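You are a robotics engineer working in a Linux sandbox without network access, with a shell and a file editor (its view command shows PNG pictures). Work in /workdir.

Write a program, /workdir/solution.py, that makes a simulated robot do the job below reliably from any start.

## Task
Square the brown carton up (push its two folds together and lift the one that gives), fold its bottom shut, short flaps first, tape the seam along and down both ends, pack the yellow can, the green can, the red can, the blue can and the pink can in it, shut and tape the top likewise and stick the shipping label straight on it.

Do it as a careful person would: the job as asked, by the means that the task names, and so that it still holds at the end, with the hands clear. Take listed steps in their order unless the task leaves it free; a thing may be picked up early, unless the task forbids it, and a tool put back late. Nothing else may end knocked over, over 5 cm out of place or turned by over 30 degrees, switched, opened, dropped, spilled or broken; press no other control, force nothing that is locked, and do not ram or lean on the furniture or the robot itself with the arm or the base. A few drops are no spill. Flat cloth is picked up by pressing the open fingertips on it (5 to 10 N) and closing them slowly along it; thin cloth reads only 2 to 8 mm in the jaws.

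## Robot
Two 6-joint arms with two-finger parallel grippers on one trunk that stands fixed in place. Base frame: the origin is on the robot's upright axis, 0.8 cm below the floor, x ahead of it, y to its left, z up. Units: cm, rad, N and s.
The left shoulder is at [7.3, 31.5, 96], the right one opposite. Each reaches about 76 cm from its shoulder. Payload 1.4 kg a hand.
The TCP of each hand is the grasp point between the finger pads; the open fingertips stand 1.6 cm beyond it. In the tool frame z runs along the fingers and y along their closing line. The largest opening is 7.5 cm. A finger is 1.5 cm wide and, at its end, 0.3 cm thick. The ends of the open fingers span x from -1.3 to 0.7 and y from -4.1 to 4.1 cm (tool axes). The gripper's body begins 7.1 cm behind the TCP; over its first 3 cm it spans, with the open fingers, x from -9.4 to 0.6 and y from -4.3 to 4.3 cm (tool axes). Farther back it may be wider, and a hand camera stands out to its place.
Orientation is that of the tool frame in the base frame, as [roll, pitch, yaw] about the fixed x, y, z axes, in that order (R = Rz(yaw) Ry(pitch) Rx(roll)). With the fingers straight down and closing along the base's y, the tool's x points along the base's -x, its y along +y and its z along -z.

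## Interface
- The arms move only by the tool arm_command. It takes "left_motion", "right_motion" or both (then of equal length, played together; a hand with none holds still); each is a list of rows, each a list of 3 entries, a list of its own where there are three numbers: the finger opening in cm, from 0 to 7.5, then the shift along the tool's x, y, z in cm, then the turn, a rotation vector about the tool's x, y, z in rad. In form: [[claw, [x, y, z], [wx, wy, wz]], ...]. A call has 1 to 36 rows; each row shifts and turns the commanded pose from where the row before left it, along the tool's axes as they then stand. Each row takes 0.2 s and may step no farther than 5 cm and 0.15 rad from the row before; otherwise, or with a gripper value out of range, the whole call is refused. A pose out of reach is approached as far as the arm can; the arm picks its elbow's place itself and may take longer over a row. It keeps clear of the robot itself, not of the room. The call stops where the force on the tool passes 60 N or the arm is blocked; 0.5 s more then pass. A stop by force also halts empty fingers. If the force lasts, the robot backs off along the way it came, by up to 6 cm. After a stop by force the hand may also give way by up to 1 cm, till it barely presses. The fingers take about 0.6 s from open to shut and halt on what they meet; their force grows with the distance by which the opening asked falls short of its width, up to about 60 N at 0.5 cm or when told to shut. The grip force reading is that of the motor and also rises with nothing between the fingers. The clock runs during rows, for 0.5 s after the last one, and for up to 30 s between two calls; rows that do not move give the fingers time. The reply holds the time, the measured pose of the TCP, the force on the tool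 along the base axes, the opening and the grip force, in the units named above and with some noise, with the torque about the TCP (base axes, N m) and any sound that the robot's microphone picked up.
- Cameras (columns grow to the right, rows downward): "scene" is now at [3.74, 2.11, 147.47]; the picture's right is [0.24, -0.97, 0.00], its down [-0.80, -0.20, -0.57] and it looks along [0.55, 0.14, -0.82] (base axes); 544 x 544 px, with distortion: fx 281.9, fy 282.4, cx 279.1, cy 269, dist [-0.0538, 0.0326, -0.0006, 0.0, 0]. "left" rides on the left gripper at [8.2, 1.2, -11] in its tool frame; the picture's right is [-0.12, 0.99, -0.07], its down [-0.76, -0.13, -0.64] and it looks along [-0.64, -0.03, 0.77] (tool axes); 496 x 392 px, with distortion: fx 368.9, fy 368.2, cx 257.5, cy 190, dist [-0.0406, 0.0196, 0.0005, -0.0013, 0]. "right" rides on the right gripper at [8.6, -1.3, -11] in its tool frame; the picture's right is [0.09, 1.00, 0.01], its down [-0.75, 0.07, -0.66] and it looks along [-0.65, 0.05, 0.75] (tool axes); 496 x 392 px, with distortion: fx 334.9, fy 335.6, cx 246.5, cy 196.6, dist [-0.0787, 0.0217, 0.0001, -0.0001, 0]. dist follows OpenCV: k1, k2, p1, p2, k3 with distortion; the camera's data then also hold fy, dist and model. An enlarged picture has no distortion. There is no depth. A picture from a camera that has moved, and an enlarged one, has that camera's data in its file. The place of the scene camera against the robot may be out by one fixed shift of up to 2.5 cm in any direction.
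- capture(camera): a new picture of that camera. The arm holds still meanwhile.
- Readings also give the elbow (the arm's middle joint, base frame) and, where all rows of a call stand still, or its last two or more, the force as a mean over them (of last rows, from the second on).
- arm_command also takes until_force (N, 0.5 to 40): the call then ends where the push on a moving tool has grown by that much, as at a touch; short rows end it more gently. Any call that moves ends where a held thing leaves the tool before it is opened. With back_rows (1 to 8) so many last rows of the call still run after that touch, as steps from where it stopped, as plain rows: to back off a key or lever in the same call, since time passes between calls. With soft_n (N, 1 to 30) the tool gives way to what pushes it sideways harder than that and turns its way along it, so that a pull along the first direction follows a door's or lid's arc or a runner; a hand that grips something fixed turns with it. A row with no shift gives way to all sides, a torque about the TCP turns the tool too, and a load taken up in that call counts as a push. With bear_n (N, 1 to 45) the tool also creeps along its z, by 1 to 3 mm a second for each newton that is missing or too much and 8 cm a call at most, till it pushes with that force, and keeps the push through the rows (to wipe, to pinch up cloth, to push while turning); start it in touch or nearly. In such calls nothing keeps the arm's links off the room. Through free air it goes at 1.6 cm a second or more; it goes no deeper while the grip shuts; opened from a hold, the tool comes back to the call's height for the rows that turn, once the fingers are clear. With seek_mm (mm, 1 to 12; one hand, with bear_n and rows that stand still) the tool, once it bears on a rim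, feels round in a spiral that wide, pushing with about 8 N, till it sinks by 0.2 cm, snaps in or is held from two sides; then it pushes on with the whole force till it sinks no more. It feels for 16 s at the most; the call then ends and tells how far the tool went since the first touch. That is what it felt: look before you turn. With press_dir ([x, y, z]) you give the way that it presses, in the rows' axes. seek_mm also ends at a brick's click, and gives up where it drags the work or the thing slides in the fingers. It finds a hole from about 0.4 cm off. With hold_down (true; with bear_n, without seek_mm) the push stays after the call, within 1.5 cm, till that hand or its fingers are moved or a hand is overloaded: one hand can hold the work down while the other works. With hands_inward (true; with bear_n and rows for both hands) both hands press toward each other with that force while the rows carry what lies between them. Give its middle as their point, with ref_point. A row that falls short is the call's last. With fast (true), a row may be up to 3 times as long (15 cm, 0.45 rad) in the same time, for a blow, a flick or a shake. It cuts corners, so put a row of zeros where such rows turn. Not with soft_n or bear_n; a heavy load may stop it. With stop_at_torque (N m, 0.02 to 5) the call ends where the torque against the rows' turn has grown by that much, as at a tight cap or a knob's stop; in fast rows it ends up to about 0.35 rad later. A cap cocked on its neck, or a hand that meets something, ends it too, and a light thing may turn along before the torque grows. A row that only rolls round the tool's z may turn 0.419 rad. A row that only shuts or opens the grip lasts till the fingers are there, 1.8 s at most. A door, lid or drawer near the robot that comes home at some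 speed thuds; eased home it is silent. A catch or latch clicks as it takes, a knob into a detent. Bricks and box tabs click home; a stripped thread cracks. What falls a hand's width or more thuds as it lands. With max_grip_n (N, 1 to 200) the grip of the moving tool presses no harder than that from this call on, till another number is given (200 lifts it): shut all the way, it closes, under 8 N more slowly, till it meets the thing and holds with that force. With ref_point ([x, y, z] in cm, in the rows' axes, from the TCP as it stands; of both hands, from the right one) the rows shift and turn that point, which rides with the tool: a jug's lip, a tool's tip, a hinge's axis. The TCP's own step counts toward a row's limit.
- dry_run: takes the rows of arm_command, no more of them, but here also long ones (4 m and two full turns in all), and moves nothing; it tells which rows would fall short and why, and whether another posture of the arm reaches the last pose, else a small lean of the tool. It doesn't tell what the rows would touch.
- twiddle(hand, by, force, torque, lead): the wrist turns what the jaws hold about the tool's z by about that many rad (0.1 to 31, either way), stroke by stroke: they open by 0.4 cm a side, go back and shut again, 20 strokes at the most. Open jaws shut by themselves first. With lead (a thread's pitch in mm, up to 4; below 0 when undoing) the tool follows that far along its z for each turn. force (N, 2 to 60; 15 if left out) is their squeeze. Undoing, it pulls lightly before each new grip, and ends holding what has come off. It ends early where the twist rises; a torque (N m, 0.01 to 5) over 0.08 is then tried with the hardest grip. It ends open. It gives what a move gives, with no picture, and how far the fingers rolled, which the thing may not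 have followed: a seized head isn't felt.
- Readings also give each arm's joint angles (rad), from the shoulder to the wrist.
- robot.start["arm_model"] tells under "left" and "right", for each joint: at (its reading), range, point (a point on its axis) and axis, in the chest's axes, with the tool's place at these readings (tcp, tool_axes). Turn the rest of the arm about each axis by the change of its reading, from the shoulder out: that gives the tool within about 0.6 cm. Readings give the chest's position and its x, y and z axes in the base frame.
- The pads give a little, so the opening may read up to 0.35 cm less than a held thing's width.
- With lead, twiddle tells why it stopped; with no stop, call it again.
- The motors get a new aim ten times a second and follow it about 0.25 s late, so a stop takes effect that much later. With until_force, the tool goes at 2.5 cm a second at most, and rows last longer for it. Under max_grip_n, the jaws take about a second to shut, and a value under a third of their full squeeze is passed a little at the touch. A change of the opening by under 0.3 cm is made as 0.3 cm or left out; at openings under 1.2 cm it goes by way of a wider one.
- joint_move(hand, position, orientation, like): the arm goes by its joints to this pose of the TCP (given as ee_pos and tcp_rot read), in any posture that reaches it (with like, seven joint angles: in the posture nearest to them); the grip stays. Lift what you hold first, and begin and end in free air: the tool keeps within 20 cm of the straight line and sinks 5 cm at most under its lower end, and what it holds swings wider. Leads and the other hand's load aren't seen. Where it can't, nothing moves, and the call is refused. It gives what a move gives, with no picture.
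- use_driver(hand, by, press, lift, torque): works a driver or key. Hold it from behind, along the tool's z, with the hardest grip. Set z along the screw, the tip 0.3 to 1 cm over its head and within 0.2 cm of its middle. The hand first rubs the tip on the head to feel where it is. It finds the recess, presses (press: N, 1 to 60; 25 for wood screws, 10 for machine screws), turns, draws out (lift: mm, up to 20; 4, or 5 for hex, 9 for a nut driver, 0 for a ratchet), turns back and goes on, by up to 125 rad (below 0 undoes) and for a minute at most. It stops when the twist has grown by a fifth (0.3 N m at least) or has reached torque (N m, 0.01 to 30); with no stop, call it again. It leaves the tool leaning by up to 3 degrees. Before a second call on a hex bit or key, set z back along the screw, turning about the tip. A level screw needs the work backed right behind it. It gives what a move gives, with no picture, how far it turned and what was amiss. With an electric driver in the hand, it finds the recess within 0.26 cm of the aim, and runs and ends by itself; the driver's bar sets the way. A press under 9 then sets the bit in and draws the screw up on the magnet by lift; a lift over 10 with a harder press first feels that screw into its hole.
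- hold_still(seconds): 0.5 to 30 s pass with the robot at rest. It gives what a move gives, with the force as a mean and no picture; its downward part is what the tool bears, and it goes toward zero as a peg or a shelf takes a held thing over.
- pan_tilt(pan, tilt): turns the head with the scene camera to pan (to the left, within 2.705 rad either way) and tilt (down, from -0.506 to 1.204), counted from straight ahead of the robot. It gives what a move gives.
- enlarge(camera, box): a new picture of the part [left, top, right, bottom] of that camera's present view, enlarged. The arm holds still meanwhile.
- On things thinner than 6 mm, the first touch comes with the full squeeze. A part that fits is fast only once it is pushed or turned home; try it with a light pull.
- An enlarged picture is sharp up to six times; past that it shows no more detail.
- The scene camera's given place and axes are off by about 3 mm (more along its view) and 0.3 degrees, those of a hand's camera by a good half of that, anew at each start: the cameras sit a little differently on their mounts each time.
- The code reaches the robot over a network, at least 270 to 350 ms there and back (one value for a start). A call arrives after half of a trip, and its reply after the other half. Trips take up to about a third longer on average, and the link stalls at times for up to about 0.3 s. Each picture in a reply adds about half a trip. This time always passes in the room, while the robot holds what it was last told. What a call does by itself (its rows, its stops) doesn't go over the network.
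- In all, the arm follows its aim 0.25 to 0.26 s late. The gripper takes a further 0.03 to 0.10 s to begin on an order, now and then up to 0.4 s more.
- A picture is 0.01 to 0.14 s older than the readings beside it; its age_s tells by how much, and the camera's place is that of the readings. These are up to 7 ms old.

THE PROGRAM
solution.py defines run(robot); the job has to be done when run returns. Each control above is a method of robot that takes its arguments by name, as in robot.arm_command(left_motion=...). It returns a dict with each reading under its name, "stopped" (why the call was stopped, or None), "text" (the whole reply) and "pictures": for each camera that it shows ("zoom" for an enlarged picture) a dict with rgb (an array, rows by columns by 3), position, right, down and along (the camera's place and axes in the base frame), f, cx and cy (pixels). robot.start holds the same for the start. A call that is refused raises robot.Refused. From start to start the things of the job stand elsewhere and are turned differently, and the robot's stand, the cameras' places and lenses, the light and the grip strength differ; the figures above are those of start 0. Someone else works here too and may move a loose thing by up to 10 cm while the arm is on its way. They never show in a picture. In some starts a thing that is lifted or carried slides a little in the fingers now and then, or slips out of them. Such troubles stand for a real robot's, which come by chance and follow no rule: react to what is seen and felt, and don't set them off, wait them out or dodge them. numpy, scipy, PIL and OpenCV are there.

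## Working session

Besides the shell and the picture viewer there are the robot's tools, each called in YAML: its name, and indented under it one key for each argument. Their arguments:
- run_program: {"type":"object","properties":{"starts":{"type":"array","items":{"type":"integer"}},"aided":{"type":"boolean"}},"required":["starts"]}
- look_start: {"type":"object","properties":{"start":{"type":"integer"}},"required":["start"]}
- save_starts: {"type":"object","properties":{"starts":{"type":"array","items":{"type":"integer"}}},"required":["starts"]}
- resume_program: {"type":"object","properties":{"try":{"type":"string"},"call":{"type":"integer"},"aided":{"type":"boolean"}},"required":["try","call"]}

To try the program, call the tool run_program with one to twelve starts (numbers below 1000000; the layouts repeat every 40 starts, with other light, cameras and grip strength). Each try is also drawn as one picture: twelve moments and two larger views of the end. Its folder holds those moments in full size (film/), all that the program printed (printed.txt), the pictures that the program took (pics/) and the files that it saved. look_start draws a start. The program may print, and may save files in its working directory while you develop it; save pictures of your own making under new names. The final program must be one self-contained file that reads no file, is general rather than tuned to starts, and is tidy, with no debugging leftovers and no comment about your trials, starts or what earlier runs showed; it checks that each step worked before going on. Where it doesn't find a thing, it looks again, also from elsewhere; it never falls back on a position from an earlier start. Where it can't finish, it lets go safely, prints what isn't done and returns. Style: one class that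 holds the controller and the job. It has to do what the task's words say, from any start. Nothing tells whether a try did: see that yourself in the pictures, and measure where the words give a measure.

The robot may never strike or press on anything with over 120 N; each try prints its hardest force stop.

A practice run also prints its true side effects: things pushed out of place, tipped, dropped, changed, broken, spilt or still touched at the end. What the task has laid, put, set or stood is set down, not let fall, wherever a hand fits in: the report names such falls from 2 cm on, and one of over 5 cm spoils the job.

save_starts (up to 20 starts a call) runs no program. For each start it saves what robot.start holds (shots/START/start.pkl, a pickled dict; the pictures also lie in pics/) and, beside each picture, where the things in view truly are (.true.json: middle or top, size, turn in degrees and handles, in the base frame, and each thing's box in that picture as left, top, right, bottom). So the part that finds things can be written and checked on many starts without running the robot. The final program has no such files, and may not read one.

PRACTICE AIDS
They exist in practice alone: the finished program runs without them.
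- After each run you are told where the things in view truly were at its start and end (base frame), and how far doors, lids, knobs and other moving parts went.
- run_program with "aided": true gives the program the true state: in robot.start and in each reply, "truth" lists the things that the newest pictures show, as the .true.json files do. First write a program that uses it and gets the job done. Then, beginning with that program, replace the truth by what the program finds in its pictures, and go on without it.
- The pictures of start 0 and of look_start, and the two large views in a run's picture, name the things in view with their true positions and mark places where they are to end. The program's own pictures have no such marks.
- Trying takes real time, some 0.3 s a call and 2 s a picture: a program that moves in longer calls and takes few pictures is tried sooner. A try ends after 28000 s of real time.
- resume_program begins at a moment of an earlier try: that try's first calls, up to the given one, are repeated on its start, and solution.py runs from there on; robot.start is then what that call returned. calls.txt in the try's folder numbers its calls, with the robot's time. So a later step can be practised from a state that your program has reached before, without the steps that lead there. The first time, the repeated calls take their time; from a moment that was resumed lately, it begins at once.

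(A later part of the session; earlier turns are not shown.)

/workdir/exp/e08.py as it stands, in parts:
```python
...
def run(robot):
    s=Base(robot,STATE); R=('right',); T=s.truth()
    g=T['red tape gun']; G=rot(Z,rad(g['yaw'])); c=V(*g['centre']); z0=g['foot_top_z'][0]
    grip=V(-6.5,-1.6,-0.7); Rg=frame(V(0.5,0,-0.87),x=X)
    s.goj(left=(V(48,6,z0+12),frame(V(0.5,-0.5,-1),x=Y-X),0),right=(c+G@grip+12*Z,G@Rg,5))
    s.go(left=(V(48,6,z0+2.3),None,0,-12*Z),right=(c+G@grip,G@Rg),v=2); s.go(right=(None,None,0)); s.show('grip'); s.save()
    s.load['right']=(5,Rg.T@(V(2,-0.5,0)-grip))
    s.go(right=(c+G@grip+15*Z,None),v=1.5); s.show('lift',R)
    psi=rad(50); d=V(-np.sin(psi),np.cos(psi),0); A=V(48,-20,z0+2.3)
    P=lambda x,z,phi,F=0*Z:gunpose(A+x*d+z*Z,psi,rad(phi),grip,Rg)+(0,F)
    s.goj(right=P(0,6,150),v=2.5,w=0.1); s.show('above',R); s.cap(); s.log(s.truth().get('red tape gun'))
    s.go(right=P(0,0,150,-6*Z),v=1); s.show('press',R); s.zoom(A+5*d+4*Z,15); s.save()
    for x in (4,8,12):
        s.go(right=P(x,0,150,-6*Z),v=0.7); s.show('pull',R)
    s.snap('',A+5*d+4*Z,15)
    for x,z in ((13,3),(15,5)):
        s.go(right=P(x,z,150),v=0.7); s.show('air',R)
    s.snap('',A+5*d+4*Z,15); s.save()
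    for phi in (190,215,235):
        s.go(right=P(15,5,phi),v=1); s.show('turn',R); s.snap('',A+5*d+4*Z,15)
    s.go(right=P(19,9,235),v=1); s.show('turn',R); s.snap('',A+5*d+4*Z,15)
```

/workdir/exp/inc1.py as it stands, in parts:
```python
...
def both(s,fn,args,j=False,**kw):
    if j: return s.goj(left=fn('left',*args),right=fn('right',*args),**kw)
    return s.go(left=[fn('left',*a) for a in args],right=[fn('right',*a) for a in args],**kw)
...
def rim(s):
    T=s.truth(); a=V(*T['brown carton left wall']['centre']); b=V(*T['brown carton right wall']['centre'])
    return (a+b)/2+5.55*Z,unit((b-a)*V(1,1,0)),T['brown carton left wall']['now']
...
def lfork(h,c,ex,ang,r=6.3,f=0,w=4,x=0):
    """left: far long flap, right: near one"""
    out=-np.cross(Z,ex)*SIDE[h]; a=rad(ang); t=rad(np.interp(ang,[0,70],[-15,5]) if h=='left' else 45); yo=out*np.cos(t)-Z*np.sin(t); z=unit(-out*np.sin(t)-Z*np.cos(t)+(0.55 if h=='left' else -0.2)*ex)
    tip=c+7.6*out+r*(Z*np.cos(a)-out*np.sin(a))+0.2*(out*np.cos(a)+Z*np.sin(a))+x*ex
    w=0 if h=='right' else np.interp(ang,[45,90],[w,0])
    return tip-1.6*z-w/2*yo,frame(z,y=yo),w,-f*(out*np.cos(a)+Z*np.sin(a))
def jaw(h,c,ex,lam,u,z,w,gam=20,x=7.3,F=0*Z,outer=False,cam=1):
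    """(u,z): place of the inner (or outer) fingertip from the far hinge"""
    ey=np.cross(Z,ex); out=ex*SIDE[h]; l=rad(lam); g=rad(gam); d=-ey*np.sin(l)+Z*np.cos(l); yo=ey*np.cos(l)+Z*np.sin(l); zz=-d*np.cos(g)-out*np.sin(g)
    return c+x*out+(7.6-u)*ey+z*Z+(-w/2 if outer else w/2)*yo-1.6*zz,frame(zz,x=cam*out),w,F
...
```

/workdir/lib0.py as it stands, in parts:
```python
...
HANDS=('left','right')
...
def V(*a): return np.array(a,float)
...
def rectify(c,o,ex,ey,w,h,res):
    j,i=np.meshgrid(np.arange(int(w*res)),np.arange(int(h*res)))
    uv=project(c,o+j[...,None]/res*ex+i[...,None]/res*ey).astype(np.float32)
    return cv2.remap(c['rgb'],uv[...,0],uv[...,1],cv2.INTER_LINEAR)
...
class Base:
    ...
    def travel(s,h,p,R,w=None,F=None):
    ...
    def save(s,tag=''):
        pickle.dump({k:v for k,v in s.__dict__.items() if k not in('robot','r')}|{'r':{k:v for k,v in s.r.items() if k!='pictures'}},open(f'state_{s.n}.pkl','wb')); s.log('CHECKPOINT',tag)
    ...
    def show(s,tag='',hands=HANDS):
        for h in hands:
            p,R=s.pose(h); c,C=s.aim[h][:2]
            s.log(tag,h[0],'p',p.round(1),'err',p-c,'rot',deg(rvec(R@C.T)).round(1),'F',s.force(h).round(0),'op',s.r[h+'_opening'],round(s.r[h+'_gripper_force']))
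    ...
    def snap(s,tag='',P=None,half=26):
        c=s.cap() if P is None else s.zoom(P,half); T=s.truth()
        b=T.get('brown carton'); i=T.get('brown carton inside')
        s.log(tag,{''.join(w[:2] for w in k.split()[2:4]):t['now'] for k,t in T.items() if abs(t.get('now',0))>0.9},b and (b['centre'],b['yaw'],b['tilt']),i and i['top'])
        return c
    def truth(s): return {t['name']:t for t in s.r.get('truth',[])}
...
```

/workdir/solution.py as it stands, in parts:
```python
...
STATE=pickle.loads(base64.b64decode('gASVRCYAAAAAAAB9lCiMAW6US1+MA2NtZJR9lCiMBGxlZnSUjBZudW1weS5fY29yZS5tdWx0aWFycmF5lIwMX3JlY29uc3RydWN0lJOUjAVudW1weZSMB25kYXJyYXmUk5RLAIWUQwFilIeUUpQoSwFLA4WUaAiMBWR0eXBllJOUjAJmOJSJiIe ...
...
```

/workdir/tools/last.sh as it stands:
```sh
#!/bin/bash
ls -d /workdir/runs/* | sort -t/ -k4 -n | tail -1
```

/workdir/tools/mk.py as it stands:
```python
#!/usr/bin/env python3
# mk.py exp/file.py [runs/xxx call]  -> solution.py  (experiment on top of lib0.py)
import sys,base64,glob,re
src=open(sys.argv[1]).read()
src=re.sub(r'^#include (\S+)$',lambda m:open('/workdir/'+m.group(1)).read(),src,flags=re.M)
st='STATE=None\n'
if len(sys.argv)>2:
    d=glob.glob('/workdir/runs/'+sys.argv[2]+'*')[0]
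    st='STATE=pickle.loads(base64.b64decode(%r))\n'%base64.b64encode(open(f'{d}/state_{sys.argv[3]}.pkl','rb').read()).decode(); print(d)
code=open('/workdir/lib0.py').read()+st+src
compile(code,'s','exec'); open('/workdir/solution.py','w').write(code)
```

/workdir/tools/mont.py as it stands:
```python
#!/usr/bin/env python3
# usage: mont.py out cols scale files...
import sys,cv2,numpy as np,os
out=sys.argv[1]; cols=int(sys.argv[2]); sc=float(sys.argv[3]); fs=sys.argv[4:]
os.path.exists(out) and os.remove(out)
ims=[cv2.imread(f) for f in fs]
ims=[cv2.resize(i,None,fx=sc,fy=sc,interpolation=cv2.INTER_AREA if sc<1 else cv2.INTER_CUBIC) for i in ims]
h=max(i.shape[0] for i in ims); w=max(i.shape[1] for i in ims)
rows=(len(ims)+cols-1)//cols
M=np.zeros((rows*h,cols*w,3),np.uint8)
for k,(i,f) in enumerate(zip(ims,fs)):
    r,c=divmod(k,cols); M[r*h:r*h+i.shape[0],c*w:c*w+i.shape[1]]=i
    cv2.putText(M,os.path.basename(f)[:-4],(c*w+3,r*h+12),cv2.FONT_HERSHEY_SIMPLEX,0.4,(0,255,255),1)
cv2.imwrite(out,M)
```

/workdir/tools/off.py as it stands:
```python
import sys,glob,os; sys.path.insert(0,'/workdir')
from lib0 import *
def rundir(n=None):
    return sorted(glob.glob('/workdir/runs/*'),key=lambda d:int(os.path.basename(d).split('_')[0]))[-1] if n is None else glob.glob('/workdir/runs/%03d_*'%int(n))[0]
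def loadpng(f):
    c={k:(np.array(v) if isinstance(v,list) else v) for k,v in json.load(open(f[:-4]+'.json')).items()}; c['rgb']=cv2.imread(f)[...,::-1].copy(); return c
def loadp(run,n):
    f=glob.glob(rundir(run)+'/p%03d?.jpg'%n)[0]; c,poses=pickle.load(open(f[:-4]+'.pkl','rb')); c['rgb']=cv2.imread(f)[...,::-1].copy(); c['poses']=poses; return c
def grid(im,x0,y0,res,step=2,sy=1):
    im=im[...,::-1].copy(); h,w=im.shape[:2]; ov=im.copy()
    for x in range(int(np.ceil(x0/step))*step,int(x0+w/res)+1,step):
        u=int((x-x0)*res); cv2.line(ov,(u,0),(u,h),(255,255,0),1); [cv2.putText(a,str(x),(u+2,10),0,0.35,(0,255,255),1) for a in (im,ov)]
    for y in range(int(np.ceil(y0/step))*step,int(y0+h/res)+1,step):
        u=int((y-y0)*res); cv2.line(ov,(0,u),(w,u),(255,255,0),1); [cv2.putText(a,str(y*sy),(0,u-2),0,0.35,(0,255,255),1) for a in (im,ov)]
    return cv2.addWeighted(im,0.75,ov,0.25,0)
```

resume_program:
  try: "039_start18"
  call: 95
  aided: true

```text
start 18: the program crashed; ended at 160 s after 4 calls; force stops 0; side effects: order box back is still touched; order box back bottom is still touched; order box front bottom is still touched; order box left bottom is still touched; picture: runs/041_start18/film.png
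truly, at the start (base frame, cm): brown carton middle [42.5, 0.7, 73.6], turned -96.0 degrees; yellow can middle [58.5, 15.8, 77.7], turned 12.0 degrees; brown carton inside top [37.6, 1.2, 81.3], turned -96.0 degrees; green can middle [29.7, 30.5, 77.7], turned 168.0 degrees; red can middle [50.8, 28.5, 77.7], turned -164.0 degrees; blue can middle [43.2, 36.8, 77.7], turned 90.0 degrees; pink can middle [58.2, 24.2, 77.7], turned -165.0 degrees; shipping label middle [49.8, -45.8, 80.9], turned -96.0 degrees; red tape gun middle [33.6, -42.0, 76.3], turned -100.0 degrees; label feeder middle [52.3, -46.0, 77.2], turned -96.0 degrees; brown carton right bottom flap middle [31.7, -16.3, 73.9], turned to -0.0 degrees (shut 90.0, open 0.0); brown carton right wall middle [40.7, -17.2, 73.9], turned to 2.0 degrees (shut 90.0, open 0.0); brown carton back bottom flap middle [31.6, -13.2, 74.5], turned to 0.0 degrees (shut 90.0, open 0.0); brown carton back wall middle [41.0, -14.2, 74.5], turned to 178.0 degrees (shut 90.0, open 0.0); brown carton right top flap middle [49.6, -18.1, 73.9], turned to -0.0 degrees (shut 90.0, open 0.0); brown carton back top flap middle [50.3, -15.2, 74.5], turned to 0.0 degrees (shut 90.0, open 0.0)
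truly, at the end (base frame, cm): brown carton middle [27.2, 2.6, 88.7], turned -115.0 degrees; yellow can middle [60.0, 16.8, 77.7], turned 11.0 degrees; brown carton inside top [34.7, 0.4, 93.5], turned -115.0 degrees; green can middle [29.7, 30.5, 77.7], turned 168.0 degrees; red can middle [50.8, 28.5, 77.7], turned -164.0 degrees; blue can middle [43.2, 36.8, 77.7], turned 90.0 degrees; pink can middle [58.2, 24.2, 77.7], turned -165.0 degrees; shipping label middle [49.8, -45.8, 80.9], turned -96.0 degrees; brown carton front bottom flap middle [28.3, 4.7, 97.8], turned to 1.2 degrees (shut 90.0, open 0.0); brown carton left bottom flap middle [37.5, 6.5, 92.1], turned to 88.8 degrees (shut 90.0, open 0.0); brown carton back bottom flap middle [39.9, -1.2, 97.0], turned to 37.1 degrees (shut 90.0, open 0.0); brown carton left wall middle [38.6, 8.6, 86.0], turned to 89.6 degrees (shut 90.0, open 0.0); brown carton back wall middle [41.1, -4.1, 88.7], turned to 90.4 degrees (shut 90.0, open 0.0); brown carton right bottom flap middle [31.9, -5.5, 95.7], turned to 86.0 degrees (shut 90.0, open 0.0); brown carton left top flap middle [37.6, 6.6, 77.3], turned to 0.1 degrees (shut 90.0, open 0.0); brown carton back top flap middle [40.1, -6.2, 79.6], turned to -1.0 degrees (shut 90.0, open 0.0)
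truly, parts that move: brown carton right bottom flap turns from 90 (shut) to 0 (open) degrees: -0 at the start, -0 to 103.1 on the way, 86 at the end; brown carton right wall turns from 90 (shut) to 0 (open) degrees: 2 at the start, 2 to 89.6 on the way, 89.6 at the end; brown carton back bottom flap turns from 90 (shut) to 0 (open) degrees: 0 at the start, 0 to 37.7 on the way, 37.1 at the end; brown carton back wall turns from 90 (shut) to 0 (open) degrees: 178 at the start, 90.4 to 178 on the way, 90.4 at the end; brown carton right top flap turns from 90 (shut) to 0 (open) degrees: -0 at the start, -0 to -0 on the way, 0 at the end; brown carton back top flap turns from 90 (shut) to 0 (open) degrees: 0 at the start, -2.3 to 0 on the way, -1 at the end; brown carton left bottom flap turns from 90 (shut) to 0 (open) degrees: 87.8 at the start, 87.8 to 88.8 on the way, 88.8 at the end; brown carton left wall turns from 90 (shut) to 0 (open) degrees: 87.9 at the start, 87.9 to 89.6 on the way, 89.6 at the end
Traceback (most recent call last):
  File "solution.py", line 290, in run
    s.travel(R,*near(c,ex,-35,75,5.5,x=0)[:3]); s.go(right=[near(c,ex,-20,75,4.8),near(c,ex,0,75,4.5)],v=1.5); s.show(); s.snap('backed',M); s.save()
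                                                ~~~~^^^^^^^^^^^^^^^^^^^^^^^^^^^^^^^^^^^^^^^^^^^^^^^^^^^^^^^^^
  File "solution.py", line 189, in go
    return s.play(paths,**kw)
           ~~~~~~^^^^^^^^^^^^
  File "solution.py", line 167, in play
    if s.short: raise RuntimeError('short')
                ^^^^^^^^^^^^^^^^^^^^^^^^^^^
RuntimeError: short
```

```bash
cd /workdir && d=$(tools/last.sh); cat $d/log.txt; python3 tools/mont.py /tmp/m.png 4 0.55 $(ls $d/p*z.jpg | tail -12)
```

```text
[96]  l p [44.6  6.  93.8] err [-0.61 -0.92  0.17] rot [-2.5  1.6 -0.9] F [ 2. -2.  7.] op 2.02 3
[96]  r p [ 35.4 -10.3 106.4] err [-0.18  0.37 -0.08] rot [0.9 0.4 0.7] F [-1. -0. -4.] op 3.54 0
[97] right out {'lebo': 88.8, 'babo': 37.1, 'lewa': 89.5, 'ribo': 86.1, 'bawa': 90.5, 'riwa': 89.5, 'bato': -1.1} ([27.2, 2.6, 88.7], -115.0, 90) [34.7, 0.4, 93.5]
[99] TEXT right hand out of reach, approached as far as the arm can: row 7 (row 7: the arm would meet the other arm; short by 0.3 cm and 0.0 rad)
```

View /tmp/m.png

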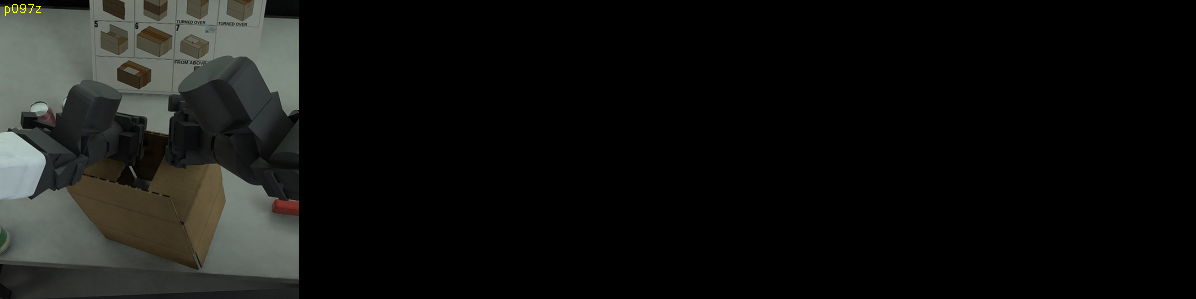

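```bash
cd /workdir && cat > exp/e21.py <<'EOF'
#include exp/inc1.py
def run(robot):
    s=Base(robot,STATE); z0=s.z0; c,ex,a=rim(s); M=c; s.c,s.ex=c,ex; ey=np.cross(Z,ex)
    s.world['carton']=(c-5.55*Z,np.c_[ex,ey,Z],V(11,8,13.2))
    J=lambda lam,u,z,w,f=0:(c,ex,lam,u,z,w,19,7.8,-f*Z)
    for h in HANDS: s.travel(h,*jaw(h,*J(30,3.5,8,7.5)))
    both(s,jaw,[J(15,4.5,2.5,7.5),J(12,4.5,-0.9,7.5,5)],v=1.5); s.show(); s.snap('pressed',M)
    for lam,w in ((35,6.5),(45,4.5),(50,2.2)):
        both(s,jaw,[J(a,4.5,-0.9,b,9) for a,b in zip(np.linspace(s.__dict__.get('lam',12),lam,5),np.linspace(s.aim['left'][2],w,5))]); s.lam=lam; s.show(); s.snap('w%.1f'%w,M)
    both(s,jaw,[J(45,4.5,-0.9,4,6),J(35,4.5,-0.9,6,5),J(25,4.5,-0.9,6,5),J(25,5.5,1.5,6)]); s.snap('released',M); s.save()
    both(s,jaw,[J(30,8.2,2.5,7.5),J(30,8.0,-0.9,7.5,5)],v=1); s.show(); s.snap('again',M)
    both(s,jaw,[J(37,8,-0.9,7,7),J(37,8,-0.9,6,7),J(35,8,-0.9,5,7),J(30,8,-0.9,4,7),J(22,8,-0.9,3.4,8)],w=0.03); s.show(); s.snap('flat',M); s.save()
    both(s,jaw,[J(30,8,-0.9,4,7),J(35,8,-0.9,6,7),J(35,8,-0.9,7.5,5),J(30,9,6,7.5)],w=0.05); s.snap('free',M); s.save()
EOF
python3 tools/mk.py exp/e21.py 035 85
```

```text
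/workdir/runs/035_start18
```

resume_program:
  try: "035_start18"
  call: 85
  aided: true

```text
start 18: the program ran to its end; ended at 165 s after 18 calls; force stops 0; side effects: none; picture: runs/042_start18/film.png
truly, at the start (base frame, cm): brown carton middle [42.5, 0.7, 73.6], turned -96.0 degrees; yellow can middle [58.5, 15.8, 77.7], turned 12.0 degrees; brown carton inside top [37.6, 1.2, 81.3], turned -96.0 degrees; green can middle [29.7, 30.5, 77.7], turned 168.0 degrees; red can middle [50.8, 28.5, 77.7], turned -164.0 degrees; blue can middle [43.2, 36.8, 77.7], turned 90.0 degrees; pink can middle [58.2, 24.2, 77.7], turned -165.0 degrees; shipping label middle [49.8, -45.8, 80.9], turned -96.0 degrees; red tape gun middle [33.6, -42.0, 76.3], turned -100.0 degrees; label feeder middle [52.3, -46.0, 77.2], turned -96.0 degrees; brown carton right bottom flap middle [31.7, -16.3, 73.9], turned to -0.0 degrees (shut 90.0, open 0.0); brown carton right wall middle [40.7, -17.2, 73.9], turned to 2.0 degrees (shut 90.0, open 0.0); brown carton back bottom flap middle [31.6, -13.2, 74.5], turned to 0.0 degrees (shut 90.0, open 0.0); brown carton back wall middle [41.0, -14.2, 74.5], turned to 178.0 degrees (shut 90.0, open 0.0); brown carton right top flap middle [49.6, -18.1, 73.9], turned to -0.0 degrees (shut 90.0, open 0.0); brown carton back top flap middle [50.3, -15.2, 74.5], turned to 0.0 degrees (shut 90.0, open 0.0)
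truly, at the end (base frame, cm): brown carton middle [26.6, 1.2, 86.6], turned -94.0 degrees; yellow can middle [60.0, 16.8, 77.7], turned 11.0 degrees; brown carton inside top [34.2, 0.6, 91.5], turned -94.0 degrees; green can middle [29.7, 30.5, 77.7], turned 168.0 degrees; red can middle [50.8, 28.5, 77.7], turned -164.0 degrees; blue can middle [43.2, 36.8, 77.7], turned 90.0 degrees; pink can middle [58.2, 24.2, 77.7], turned -165.0 degrees; shipping label middle [49.8, -45.8, 80.9], turned -96.0 degrees; brown carton back bottom flap middle [40.3, -0.5, 95.6], turned to 23.4 degrees (shut 90.0, open 0.0); brown carton right bottom flap middle [33.9, -6.6, 91.9], turned to 88.1 degrees (shut 90.0, open 0.0); brown carton left bottom flap middle [34.6, 7.2, 92.4], turned to 80.5 degrees (shut 90.0, open 0.0); brown carton right wall middle [33.5, -10.3, 86.6], turned to 87.4 degrees (shut 90.0, open 0.0); brown carton left wall middle [35.0, 11.0, 86.6], turned to 87.4 degrees (shut 90.0, open 0.0); brown carton back wall middle [41.9, -0.6, 86.6], turned to 92.6 degrees (shut 90.0, open 0.0); brown carton front bottom flap middle [26.6, 1.2, 96.0], turned to 0.2 degrees (shut 90.0, open 0.0); brown carton right top flap middle [33.4, -10.3, 77.6], turned to 0.0 degrees (shut 90.0, open 0.0)
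truly, parts that move: brown carton right bottom flap turns from 90 (shut) to 0 (open) degrees: -0 at the start, -0 to 146.9 on the way, 88.1 at the end; brown carton right wall turns from 90 (shut) to 0 (open) degrees: 2 at the start, 2 to 89.9 on the way, 87.4 at the end; brown carton back bottom flap turns from 90 (shut) to 0 (open) degrees: 0 at the start, 0 to 48.3 on the way, 23.4 at the end; brown carton back wall turns from 90 (shut) to 0 (open) degrees: 178 at the start, 90.1 to 178 on the way, 92.6 at the end; brown carton right top flap turns from 90 (shut) to 0 (open) degrees: -0 at the start, -0 to -0 on the way, 0 at the end; brown carton back top flap turns from 90 (shut) to 0 (open) degrees: 0 at the start, 0 to 0 on the way, 0 at the end; brown carton left bottom flap turns from 90 (shut) to 0 (open) degrees: 63.6 at the start, 63.6 to 139.4 on the way, 80.5 at the end; brown carton front bottom flap turns from 90 (shut) to 0 (open) degrees: 0.2 at the start, 0.2 to 0.2 on the way, 0.2 at the end
```

```bash
cd /workdir && d=$(tools/last.sh); cat $d/log.txt; python3 tools/mont.py /tmp/m.png 4 0.55 $(ls $d/p*z.jpg | tail -4)
```

```text
[88]  l p [46.   7.1 93.6] err [-0.05 -0.21  0.06] rot [-0.5  0.4  0.1] F [-7.  2.  5.] op 7.48 0
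[88]  r p [44.2 -9.2 93.7] err [-0.34  0.03  0.23] rot [ 0.5  0.5 -0.1] F [-1.  1. 11.] op 7.46 0
[89] pressed {'ribo': 113.8, 'lebo': 114.9, 'babo': 1.5, 'riwa': 87.8, 'lewa': 87.8, 'bawa': 92.2} ([31.2, 0.7, 86.6], -95.0, 90) [38.9, 0.1, 91.5]
[90]  l p [43.2  7.2 92.8] err [-1.4  -0.27 -1.52] rot [-0.2  4.7 -0.7] F [ 5. -4.  6.] op 6.5 0
[90]  r p [41.5 -8.5 92.6] err [-1.48  0.61 -1.71] rot [1.2 4.5 0.9] F [5. 5. 8.] op 6.5 2
[91] w6.5 {'ribo': 145.3, 'lebo': 139.0, 'riwa': 88.7, 'babo': 21.5, 'lewa': 88.7, 'bawa': 91.3} ([29.8, 0.7, 86.6], -95.0, 90) [37.4, 0.0, 91.5]
[92]  l p [42.1  7.3 92.4] err [-1.15 -0.33 -1.49] rot [-0.7  4.  -0.9] F [ 4. -3.  7.] op 4.54 0
[92]  r p [40.5 -8.5 92.4] err [-1.2   0.45 -1.47] rot [0.8 3.6 1.4] F [6. 6. 6.] op 4.49 2
[93] w4.5 {'ribo': 146.7, 'lebo': 139.2, 'riwa': 89.9, 'lewa': 89.9, 'babo': 39.6, 'bawa': 90.1} ([28.8, 0.8, 86.6], -96.0, 90) [36.4, 0.0, 91.5]
[94]  l p [42.   7.2 92.7] err [-0.35 -0.54 -0.33] rot [-1.4  1.6 -0.9] F [ 3. -3.  7.] op 2.16 0
[94]  r p [40.4 -8.3 92.9] err [-0.38  0.55 -0.2 ] rot [1.2 1.  1.2] F [3. 3. 8.] op 2.22 3
[95] w2.2 {'lebo': 118.8, 'ribo': 130.2, 'babo': 48.3, 'riwa': 89.2, 'lewa': 89.2, 'bawa': 90.8} ([28.0, 1.1, 86.6], -96.0, 90) [35.6, 0.2, 91.5]
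[97] released {'ribo': 86.5, 'lebo': 80.0, 'babo': 17.2, 'riwa': 88.1, 'lewa': 88.1, 'bawa': 91.9} ([28.7, 1.2, 86.6], -96.0, 90) [36.3, 0.4, 91.5]
[97] CHECKPOINT 
[98]  l p [41.8  8.2 94.8] err [0.05 0.41 0.33] rot [ 0.9 -0.1  0.7] F [-3.  1.  8.] op 7.47 0
[98]  r p [40.3 -9.3 95.6] err [ 0.12 -0.45  1.13] rot [-0.5 -1.3 -0.9] F [-1.  1. 13.] op 7.46 0
[99] again {'lebo': 116.1, 'ribo': 101.9, 'babo': 19.4, 'lewa': 87.4, 'riwa': 87.4, 'bawa': 92.6} ([29.9, 1.3, 86.6], -95.0, 90) [37.6, 0.6, 91.5]
[100]  l p [41.3  8.  93.9] err [1.   0.07 0.62] rot [ 0.4 -2.5  0.7] F [-4.  2.  7.] op 3.39 2
[100]  r p [40.2 -8.8 94.6] err [ 1.49 -0.13  1.3 ] rot [-0.3 -4.4 -0.8] F [-2. -2. 10.] op 3.46 3
[101] flat {'lebo': 98.6, 'ribo': 90.0, 'babo': 46.3, 'riwa': 87.4, 'lewa': 87.4, 'bawa': 92.6} ([29.3, 1.3, 86.6], -93.0, 90) [36.9, 0.9, 91.5]
[101] CHECKPOINT 
[103] free {'babo': 23.4, 'ribo': 88.1, 'lebo': 80.5, 'riwa': 87.4, 'lewa': 87.4, 'bawa': 92.6} ([26.6, 1.2, 86.6], -94.0, 90) [34.2, 0.6, 91.5]
[103] CHECKPOINT 
```

View /tmp/m.png

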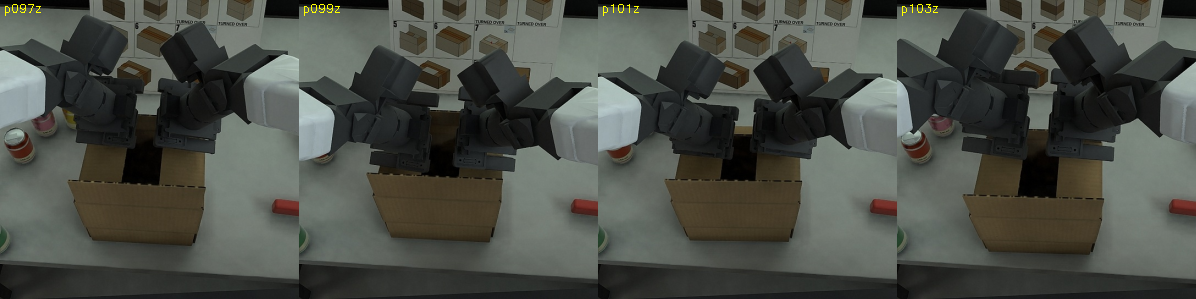

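```bash
cd /workdir
cat tools/layouts.py; python3 - <<'EOF'
import sys; sys.path.insert(0,'/workdir/tools')
from off import *
ims=[]
for k in range(40):
    c=loadpng(f'shots/{k}/pics/000_scene.png'); T={t['name']:t for t in json.load(open(f'shots/{k}/pics/000_scene.true.json'))}
    z0=min(t['foot_top_z'][0] for t in T.values() if 'foot_top_z' in t)
    im=rectify(c,V(85,65,z0),-Y,-X,130,85,2.2)[...,::-1].copy()
    for x in (20,40): cv2.line(im,(0,int((85-x)*2.2)),(286,int((85-x)*2.2)),(0,255,255),1)
    cv2.line(im,(143,0),(143,200),(0,255,255),1); cv2.putText(im,str(k),(2,180),0,0.5,(0,0,255),2); ims.append(im)
cv2.imwrite('/tmp/m.png',np.vstack([np.hstack(ims[i:i+5]) for i in range(0,40,5)]))
EOF
```

```text
import sys; sys.path.insert(0,'tools')
from off import *
res=2.0; W,H=int(130*res),int(85*res); M=np.full((H*8,W*5,3),255,np.uint8)
for k in range(40):
    T={}
    for f in glob.glob(f'shots/{k}/pics/*.true.json'):
        for t in json.load(open(f))['things']: T[t['name']]=t
    r,c=divmod(k,5); im=M[r*H:(r+1)*H,c*W:(c+1)*W]
    P=lambda p:(int((65-p[1])*res),int((85-p[0])*res))
    def box(c,yaw,x0,x1,y0,y1,col):
        G=rot(Z,rad(yaw)); cv2.polylines(im,[np.array([P(V(*c)+G@V(a,b,0)) for a,b in((x0,y0),(x1,y0),(x1,y1),(x0,y1))])],True,col,1)
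    cv2.rectangle(im,(0,0),(W-1,H-1),(0,0,0)); cv2.putText(im,str(k),(3,12),0,0.45,(0,0,0))
    for y in(-30,30): cv2.circle(im,P((6,y)),3,(0,0,0),-1); cv2.circle(im,P((6,y)),int(49*res),(220,220,220),1)
    for n,t in T.items():
        if n.endswith(' can'): cv2.circle(im,P(t['centre']),int(2.7*res),(0,150,0),-1)
        if n=='brown carton': box(t['centre'],t['yaw'],-10.5,25.5,-13,13,(0,90,160))
        if n=='red tape gun': box(t['centre'],t['yaw'],-15.3,-2,-2.8,-0.4,(0,0,255)); box(t['centre'],t['yaw'],-2.4,15.3,-6.2,6.2,(0,0,255))
        if n=='label feeder': box(t['centre'],t['yaw'],-6,6,-6,6,(0,0,0))
    if k==0: print([n for n in T if 'carton' not in n])
cv2.imwrite('/tmp/lay.png',M)Traceback (most recent call last):
  File "<stdin>", line 5, in <module>
TypeError: string indices must be integers, not 'str'
```

View /tmp/m.png

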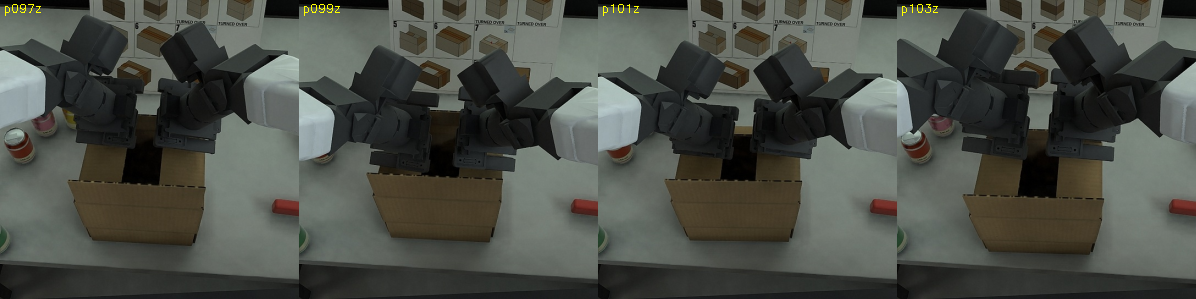

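```bash
cd /workdir && cat >> tools/off.py <<'EOF'
def shot_truth(k):
    T={}
    for f in glob.glob(f'/workdir/shots/{k}/pics/*.true.json'):
        for t in json.load(open(f))['things']: T[t['name']]=t
    return T
EOF
python3 - <<'EOF'
import sys; sys.path.insert(0,'/workdir/tools')
from off import *
ims=[]
for k in range(40):
    c=loadpng(f'shots/{k}/pics/000_scene.png'); T=shot_truth(k)
    z0=min(t['foot_top_z'][0] for t in T.values() if 'foot_top_z' in t)
    im=rectify(c,V(85,65,z0),-Y,-X,130,85,2.2)[...,::-1].copy(); im=np.clip(im*(130/np.median(im)),0,255).astype(np.uint8)
    for x in (20,40): cv2.line(im,(0,int((85-x)*2.2)),(286,int((85-x)*2.2)),(0,255,255),1)
    cv2.line(im,(143,0),(143,200),(0,255,255),1); cv2.putText(im,str(k),(2,180),0,0.5,(0,0,255),2); ims.append(im)
cv2.imwrite('/tmp/m.png',np.vstack([np.hstack(ims[i:i+5]) for i in range(0,40,5)]))
EOF
```

```text
(no output)
```

View /tmp/m.png

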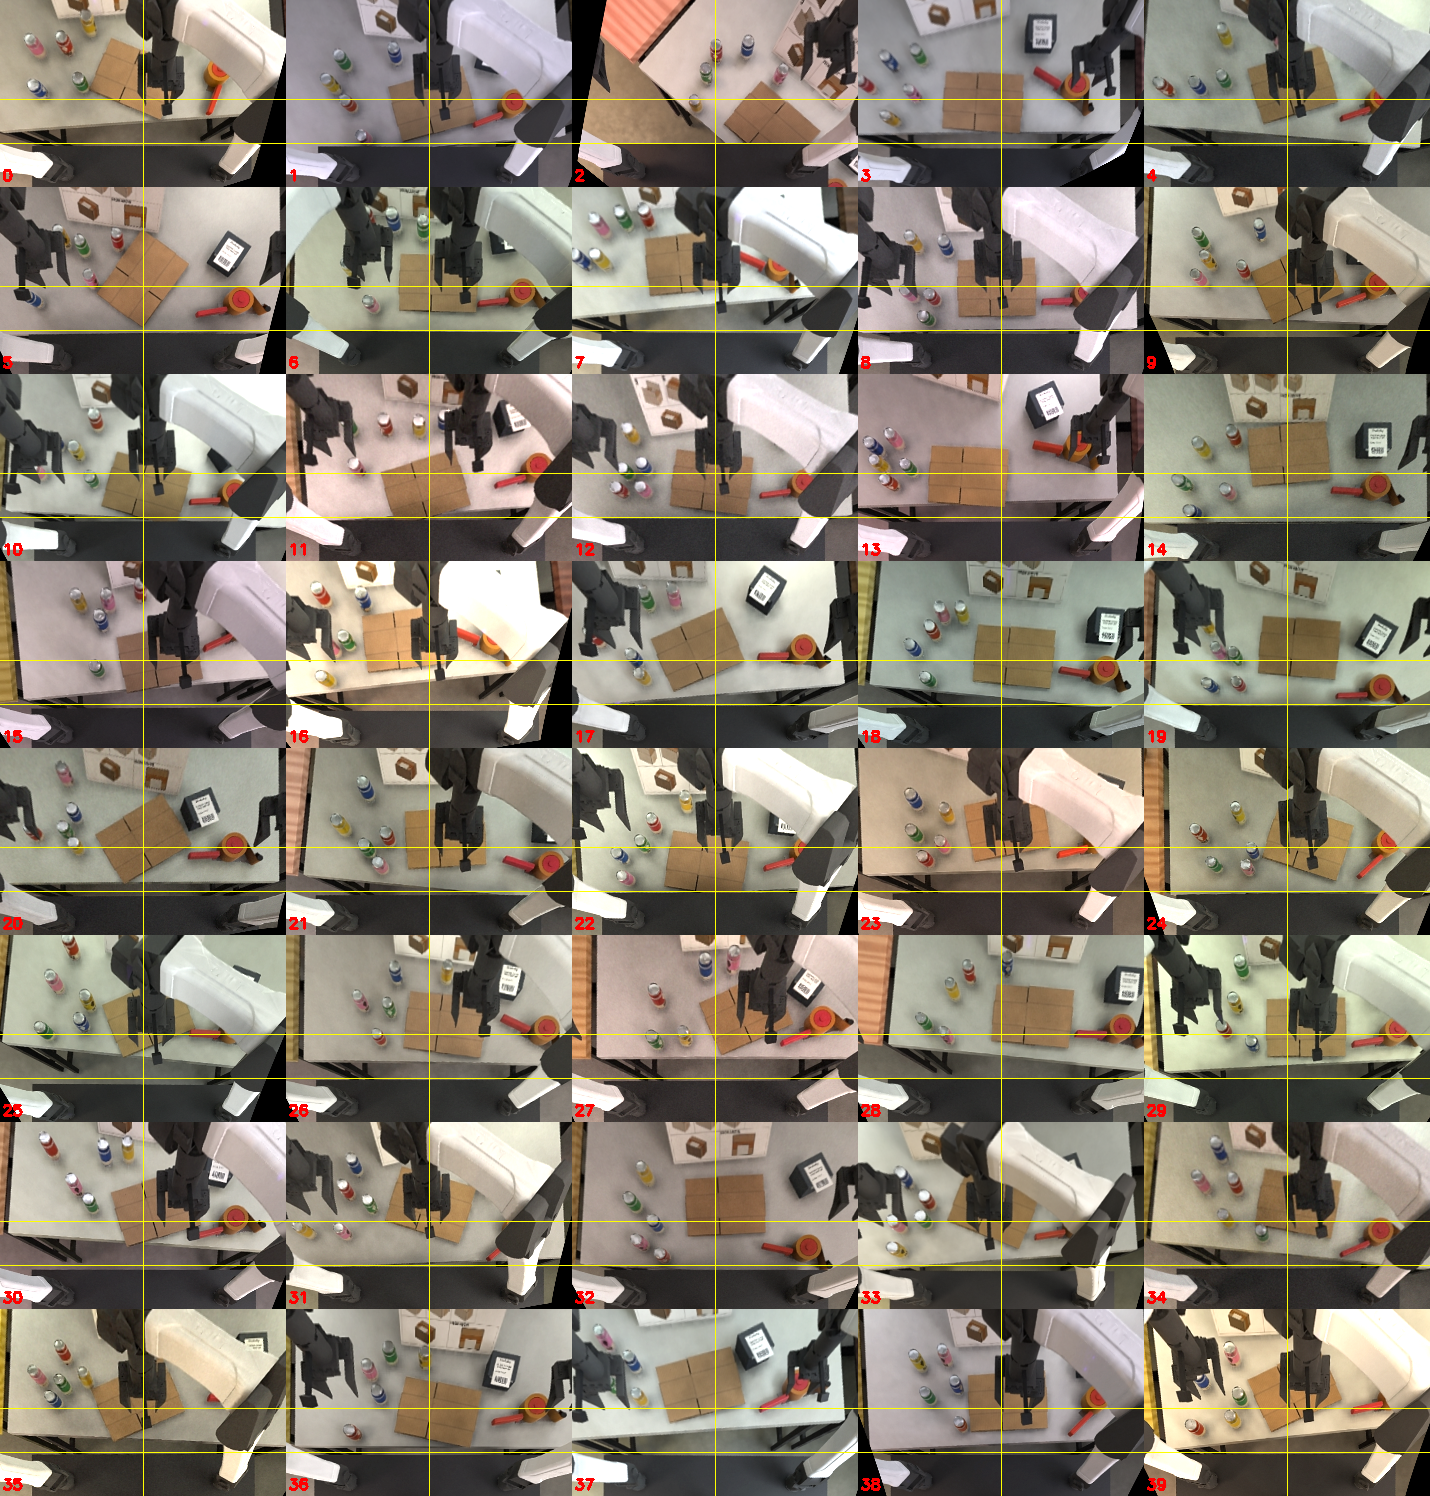

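```bash
cd /workdir && cat > exp/e24.py <<'EOF'
#include exp/inc1.py
def run(robot):
    s=Base(robot,STATE); z0=s.z0; c,ex,a=rim(s); M=c; s.c,s.ex=c,ex
    D=lambda a,r=3.6,f=0:(c,ex,a,r,f,0,np.interp(a,[90,140],[8,2]))
    both(s,fork,[D(30,10),D(55,4.5)])
    for top in (150,160):
        both(s,fork,[D(a,3.6,np.interp(a,[60,120],[0,4])) for a in np.linspace(55,top,10)],v=1); s.show(); s.snap('held%d'%top,M)
        both(s,fork,[D(a) for a in np.linspace(top,55,6)],v=1.5); s.snap('free',M)
    both(s,fork,[D(30,10),(c,ex,0,10,0,0)]); s.snap('',M); s.save(); c,ex,a=rim(s); s.c,s.ex=c,ex
    s.world['carton']=(c-5.55*Z,np.c_[ex,np.cross(Z,ex),Z],V(11,8,13.2))
    s.travel('right',*lfork('right',c,ex,-20)[:3]); s.travel('left',*lfork('left',c,ex,-8,10.5)[:3])
    both(s,lfork,[(c,ex,-12)]); now=-5
    for top in (20,40,60,75,90):
        both(s,lfork,[(c,ex,a,6.3,np.interp(a,[0,10,30,60],[0,6,6,4])) for a in np.linspace(now,top,5)],v=1); s.show(); s.snap('held%d'%top,M); now=top
        if top==40 and s.truth()['brown carton back bottom flap']['now']<15: return
    s.save()
    both(s,lfork,[(c,ex,a) for a in np.linspace(top,25,6)]+[(c,ex,25,10)],v=2); s.snap('free',M); s.save()
EOF
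python3 tools/mk.py exp/e24.py 035 85
```

```text
/workdir/runs/035_start18
```

resume_program:
  try: "035_start18"
  call: 85
  aided: true

```text
start 18: the program ran to its end; ended at 182 s after 27 calls; force stops 0; side effects: none; picture: runs/043_start18/film.png
truly, at the start (base frame, cm): brown carton middle [42.5, 0.7, 73.6], turned -96.0 degrees; yellow can middle [58.5, 15.8, 77.7], turned 12.0 degrees; brown carton inside top [37.6, 1.2, 81.3], turned -96.0 degrees; green can middle [29.7, 30.5, 77.7], turned 168.0 degrees; red can middle [50.8, 28.5, 77.7], turned -164.0 degrees; blue can middle [43.2, 36.8, 77.7], turned 90.0 degrees; pink can middle [58.2, 24.2, 77.7], turned -165.0 degrees; shipping label middle [49.8, -45.8, 80.9], turned -96.0 degrees; red tape gun middle [33.6, -42.0, 76.3], turned -100.0 degrees; label feeder middle [52.3, -46.0, 77.2], turned -96.0 degrees; brown carton right bottom flap middle [31.7, -16.3, 73.9], turned to -0.0 degrees (shut 90.0, open 0.0); brown carton right wall middle [40.7, -17.2, 73.9], turned to 2.0 degrees (shut 90.0, open 0.0); brown carton back bottom flap middle [31.6, -13.2, 74.5], turned to 0.0 degrees (shut 90.0, open 0.0); brown carton back wall middle [41.0, -14.2, 74.5], turned to 178.0 degrees (shut 90.0, open 0.0); brown carton right top flap middle [49.6, -18.1, 73.9], turned to -0.0 degrees (shut 90.0, open 0.0); brown carton back top flap middle [50.3, -15.2, 74.5], turned to 0.0 degrees (shut 90.0, open 0.0)
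truly, at the end (base frame, cm): brown carton middle [25.8, 1.3, 86.6], turned -94.0 degrees; yellow can middle [60.0, 16.8, 77.7], turned 11.0 degrees; green can middle [29.7, 30.5, 77.7], turned 168.0 degrees; red can middle [50.8, 28.5, 77.7], turned -164.0 degrees; blue can middle [43.2, 36.8, 77.7], turned 90.0 degrees; pink can middle [58.2, 24.2, 77.7], turned -165.0 degrees; shipping label middle [49.8, -45.8, 80.9], turned -96.0 degrees; brown carton back bottom flap middle [40.4, -0.3, 95.9], turned to 11.1 degrees (shut 90.0, open 0.0); brown carton front bottom flap middle [28.7, 1.1, 94.6], turned to 50.2 degrees (shut 90.0, open 0.0); brown carton right bottom flap middle [33.2, -6.4, 91.6], turned to 92.6 degrees (shut 90.0, open 0.0); brown carton left bottom flap middle [33.7, 7.3, 91.6], turned to 92.7 degrees (shut 90.0, open 0.0); brown carton back wall middle [41.1, -0.3, 86.6], turned to 92.6 degrees (shut 90.0, open 0.0); brown carton right wall middle [32.8, -10.2, 86.6], turned to 87.4 degrees (shut 90.0, open 0.0); brown carton left wall middle [34.1, 11.1, 86.6], turned to 87.4 degrees (shut 90.0, open 0.0); brown carton back top flap middle [41.2, -0.3, 77.2], turned to -1.3 degrees (shut 90.0, open 0.0); brown carton right top flap middle [32.8, -10.2, 77.6], turned to 0.0 degrees (shut 90.0, open 0.0)
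truly, parts that move: brown carton right bottom flap turns from 90 (shut) to 0 (open) degrees: -0 at the start, -0 to 165 on the way, 92.6 at the end; brown carton right wall turns from 90 (shut) to 0 (open) degrees: 2 at the start, 2 to 87.9 on the way, 87.4 at the end; brown carton back bottom flap turns from 90 (shut) to 0 (open) degrees: 0 at the start, 0 to 25.7 on the way, 11.1 at the end; brown carton back wall turns from 90 (shut) to 0 (open) degrees: 178 at the start, 92.2 to 178 on the way, 92.6 at the end; brown carton right top flap turns from 90 (shut) to 0 (open) degrees: -0 at the start, -0 to -0 on the way, 0 at the end; brown carton back top flap turns from 90 (shut) to 0 (open) degrees: 0 at the start, -1.3 to 0.8 on the way, -1.3 at the end; brown carton left bottom flap turns from 90 (shut) to 0 (open) degrees: 63.6 at the start, 63.6 to 168.2 on the way, 92.7 at the end; brown carton front bottom flap turns from 90 (shut) to 0 (open) degrees: 0.2 at the start, 0.2 to 90.4 on the way, 50.2 at the end
```

```bash
cd /workdir && d=$(tools/last.sh); cat $d/log.txt; python3 tools/mont.py /tmp/m.png 4 0.55 $(ls $d/p*z.jpg | tail -4)
```

```text
[87]  l p [39.3  8.3 90.7] err [ 0.09 -0.01  0.32] rot [ 0.3 -0.1 -0.1] F [ 2. -6.  5.] op 0.0 41
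[87]  r p [37.5 -9.  90.5] err [-0.12 -0.    0.13] rot [ 0.1 -0.3  0. ] F [2. 5. 6.] op 0.0 41
[88] held150 {'ribo': 158.4, 'lebo': 154.2, 'riwa': 87.7, 'lewa': 87.7, 'bawa': 92.3} ([31.4, 0.7, 86.6], -95.0, 90) [39.0, 0.0, 91.5]
[90] free {'lebo': 83.5, 'ribo': 86.6, 'lewa': 87.5, 'riwa': 87.5, 'babo': 1.5, 'bawa': 92.5} ([31.4, 0.9, 86.6], -96.0, 90) [39.1, 0.1, 91.5]
[91]  l p [39.4  9.  90. ] err [ 0.06  0.06 -0.1 ] rot [ 0.8 -0.3  0. ] F [ 3. -7.  4.] op 0.0 41
[91]  r p [37.5 -9.4 90.3] err [-0.12  0.13  0.21] rot [ 0.2 -0.4  0.2] F [5. 8. 5.] op 0.0 41
[92] held160 {'lebo': 168.1, 'ribo': 164.9, 'lewa': 87.3, 'riwa': 87.3, 'bawa': 92.7} ([31.4, 0.8, 86.6], -96.0, 90) [39.0, 0.0, 91.5]
[94] free {'lebo': 98.1, 'ribo': 98.7, 'riwa': 87.4, 'lewa': 87.4, 'babo': 1.5, 'bawa': 92.6} ([31.5, 1.0, 86.6], -96.0, 90) [39.1, 0.2, 91.5]
[96]  {'lebo': 98.1, 'ribo': 98.7, 'babo': 1.5, 'lewa': 87.4, 'riwa': 87.4, 'bawa': 92.6} ([31.5, 1.0, 86.6], -96.0, 90) [39.1, 0.2, 91.5]
[96] CHECKPOINT 
[101]  l p [42.3  0.8 99. ] err [-0.24  0.58 -0.25] rot [1.3 0.6 0.6] F [ 2.  1. -2.] op 4.06 3
[101]  r p [32.3 -0.2 99.1] err [ 0.02 -0.47 -0.16] rot [-1.1 -0.2 -0.5] F [-8. -6.  0.] op 0.0 41
[102] held20 {'frbo': 24.0, 'babo': 17.6, 'lebo': 98.1, 'ribo': 97.7, 'bawa': 92.6, 'lewa': 87.4, 'riwa': 87.4} ([31.4, 0.4, 86.6], -91.0, 90) [39.0, 0.3, 91.5]
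[103]  l p [41.8  0.8 98.8] err [1.1  0.36 0.4 ] rot [ 1.  -2.8  0.6] F [-2.  4.  1.] op 4.05 2
[103]  r p [34.  -0.3 97.9] err [-0.22 -0.35 -0.31] rot [-1.2  0.1 -0. ] F [-7. -3.  3.] op 0.0 41
[104] held40 {'frbo': 45.4, 'babo': 21.6, 'ribo': 97.7, 'lebo': 98.0, 'bawa': 92.6, 'riwa': 87.4, 'lewa': 87.4} ([31.3, 0.3, 86.6], -90.0, 90) [38.9, 0.2, 91.5]
[105]  l p [42.2  0.7 98.5] err [2.12 0.19 1.54] rot [-0.7 -6.1  1.1] F [-3.  3.  3.] op 2.68 2
[105]  r p [35.1 -0.3 96.1] err [-0.55 -0.2  -0.45] rot [-1.1  0.9  0.2] F [-5.  0.  6.] op 0.0 41
[106] held60 {'frbo': 67.5, 'babo': 25.7, 'ribo': 97.7, 'lebo': 98.0, 'bawa': 92.6, 'riwa': 87.4, 'lewa': 87.4} ([31.1, 0.2, 86.6], -90.0, 90) [38.8, 0.3, 91.5]
[107] STOP stopped in row 5 (left hand): the held thing left the tool; the commanded pose is now the measured one
[107]  l p [44.7  0.3 98.4] err [0. 0. 0.] rot [0. 0. 0.] F [ 1. -0.  1.] op 1.22 1
[107]  r p [35.6 -0.4 94.7] err [0. 0. 0.] rot [0. 0. 0.] F [-2.  2.  2.] op 0.0 41
[108] held75 {'frbo': 84.1, 'babo': 11.1, 'ribo': 92.7, 'lebo': 92.7, 'bawa': 92.6, 'riwa': 87.4, 'lewa': 87.4} ([31.2, 0.1, 86.6], -90.0, 90) [38.9, 0.1, 91.5]
[109]  l p [44.  -0.5 97.4] err [ 3.47 -0.92  3.65] rot [ -4.8 -11.3  -0.4] F [ 4.  0. 15.] op 0.42 8
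[109]  r p [36.3  0.1 93.8] err [-0.36  0.3   0.36] rot [0.3 0.3 0.9] F [-3.  2. 10.] op 0.0 41
[110] held90 {'babo': 13.0, 'frbo': 90.4, 'ribo': 92.6, 'lebo': 92.7, 'bawa': 92.2, 'riwa': 87.8, 'lewa': 87.8} ([30.7, 1.7, 86.6], -99.0, 90) [38.3, 0.5, 91.5]
[110] CHECKPOINT 
[112] free {'babo': 11.1, 'frbo': 50.2, 'ribo': 92.6, 'lebo': 92.7, 'bawa': 92.6, 'riwa': 87.4, 'lewa': 87.4, 'bato': -1.3} ([25.8, 1.3, 86.6], -94.0, 90) None
[112] CHECKPOINT 
```

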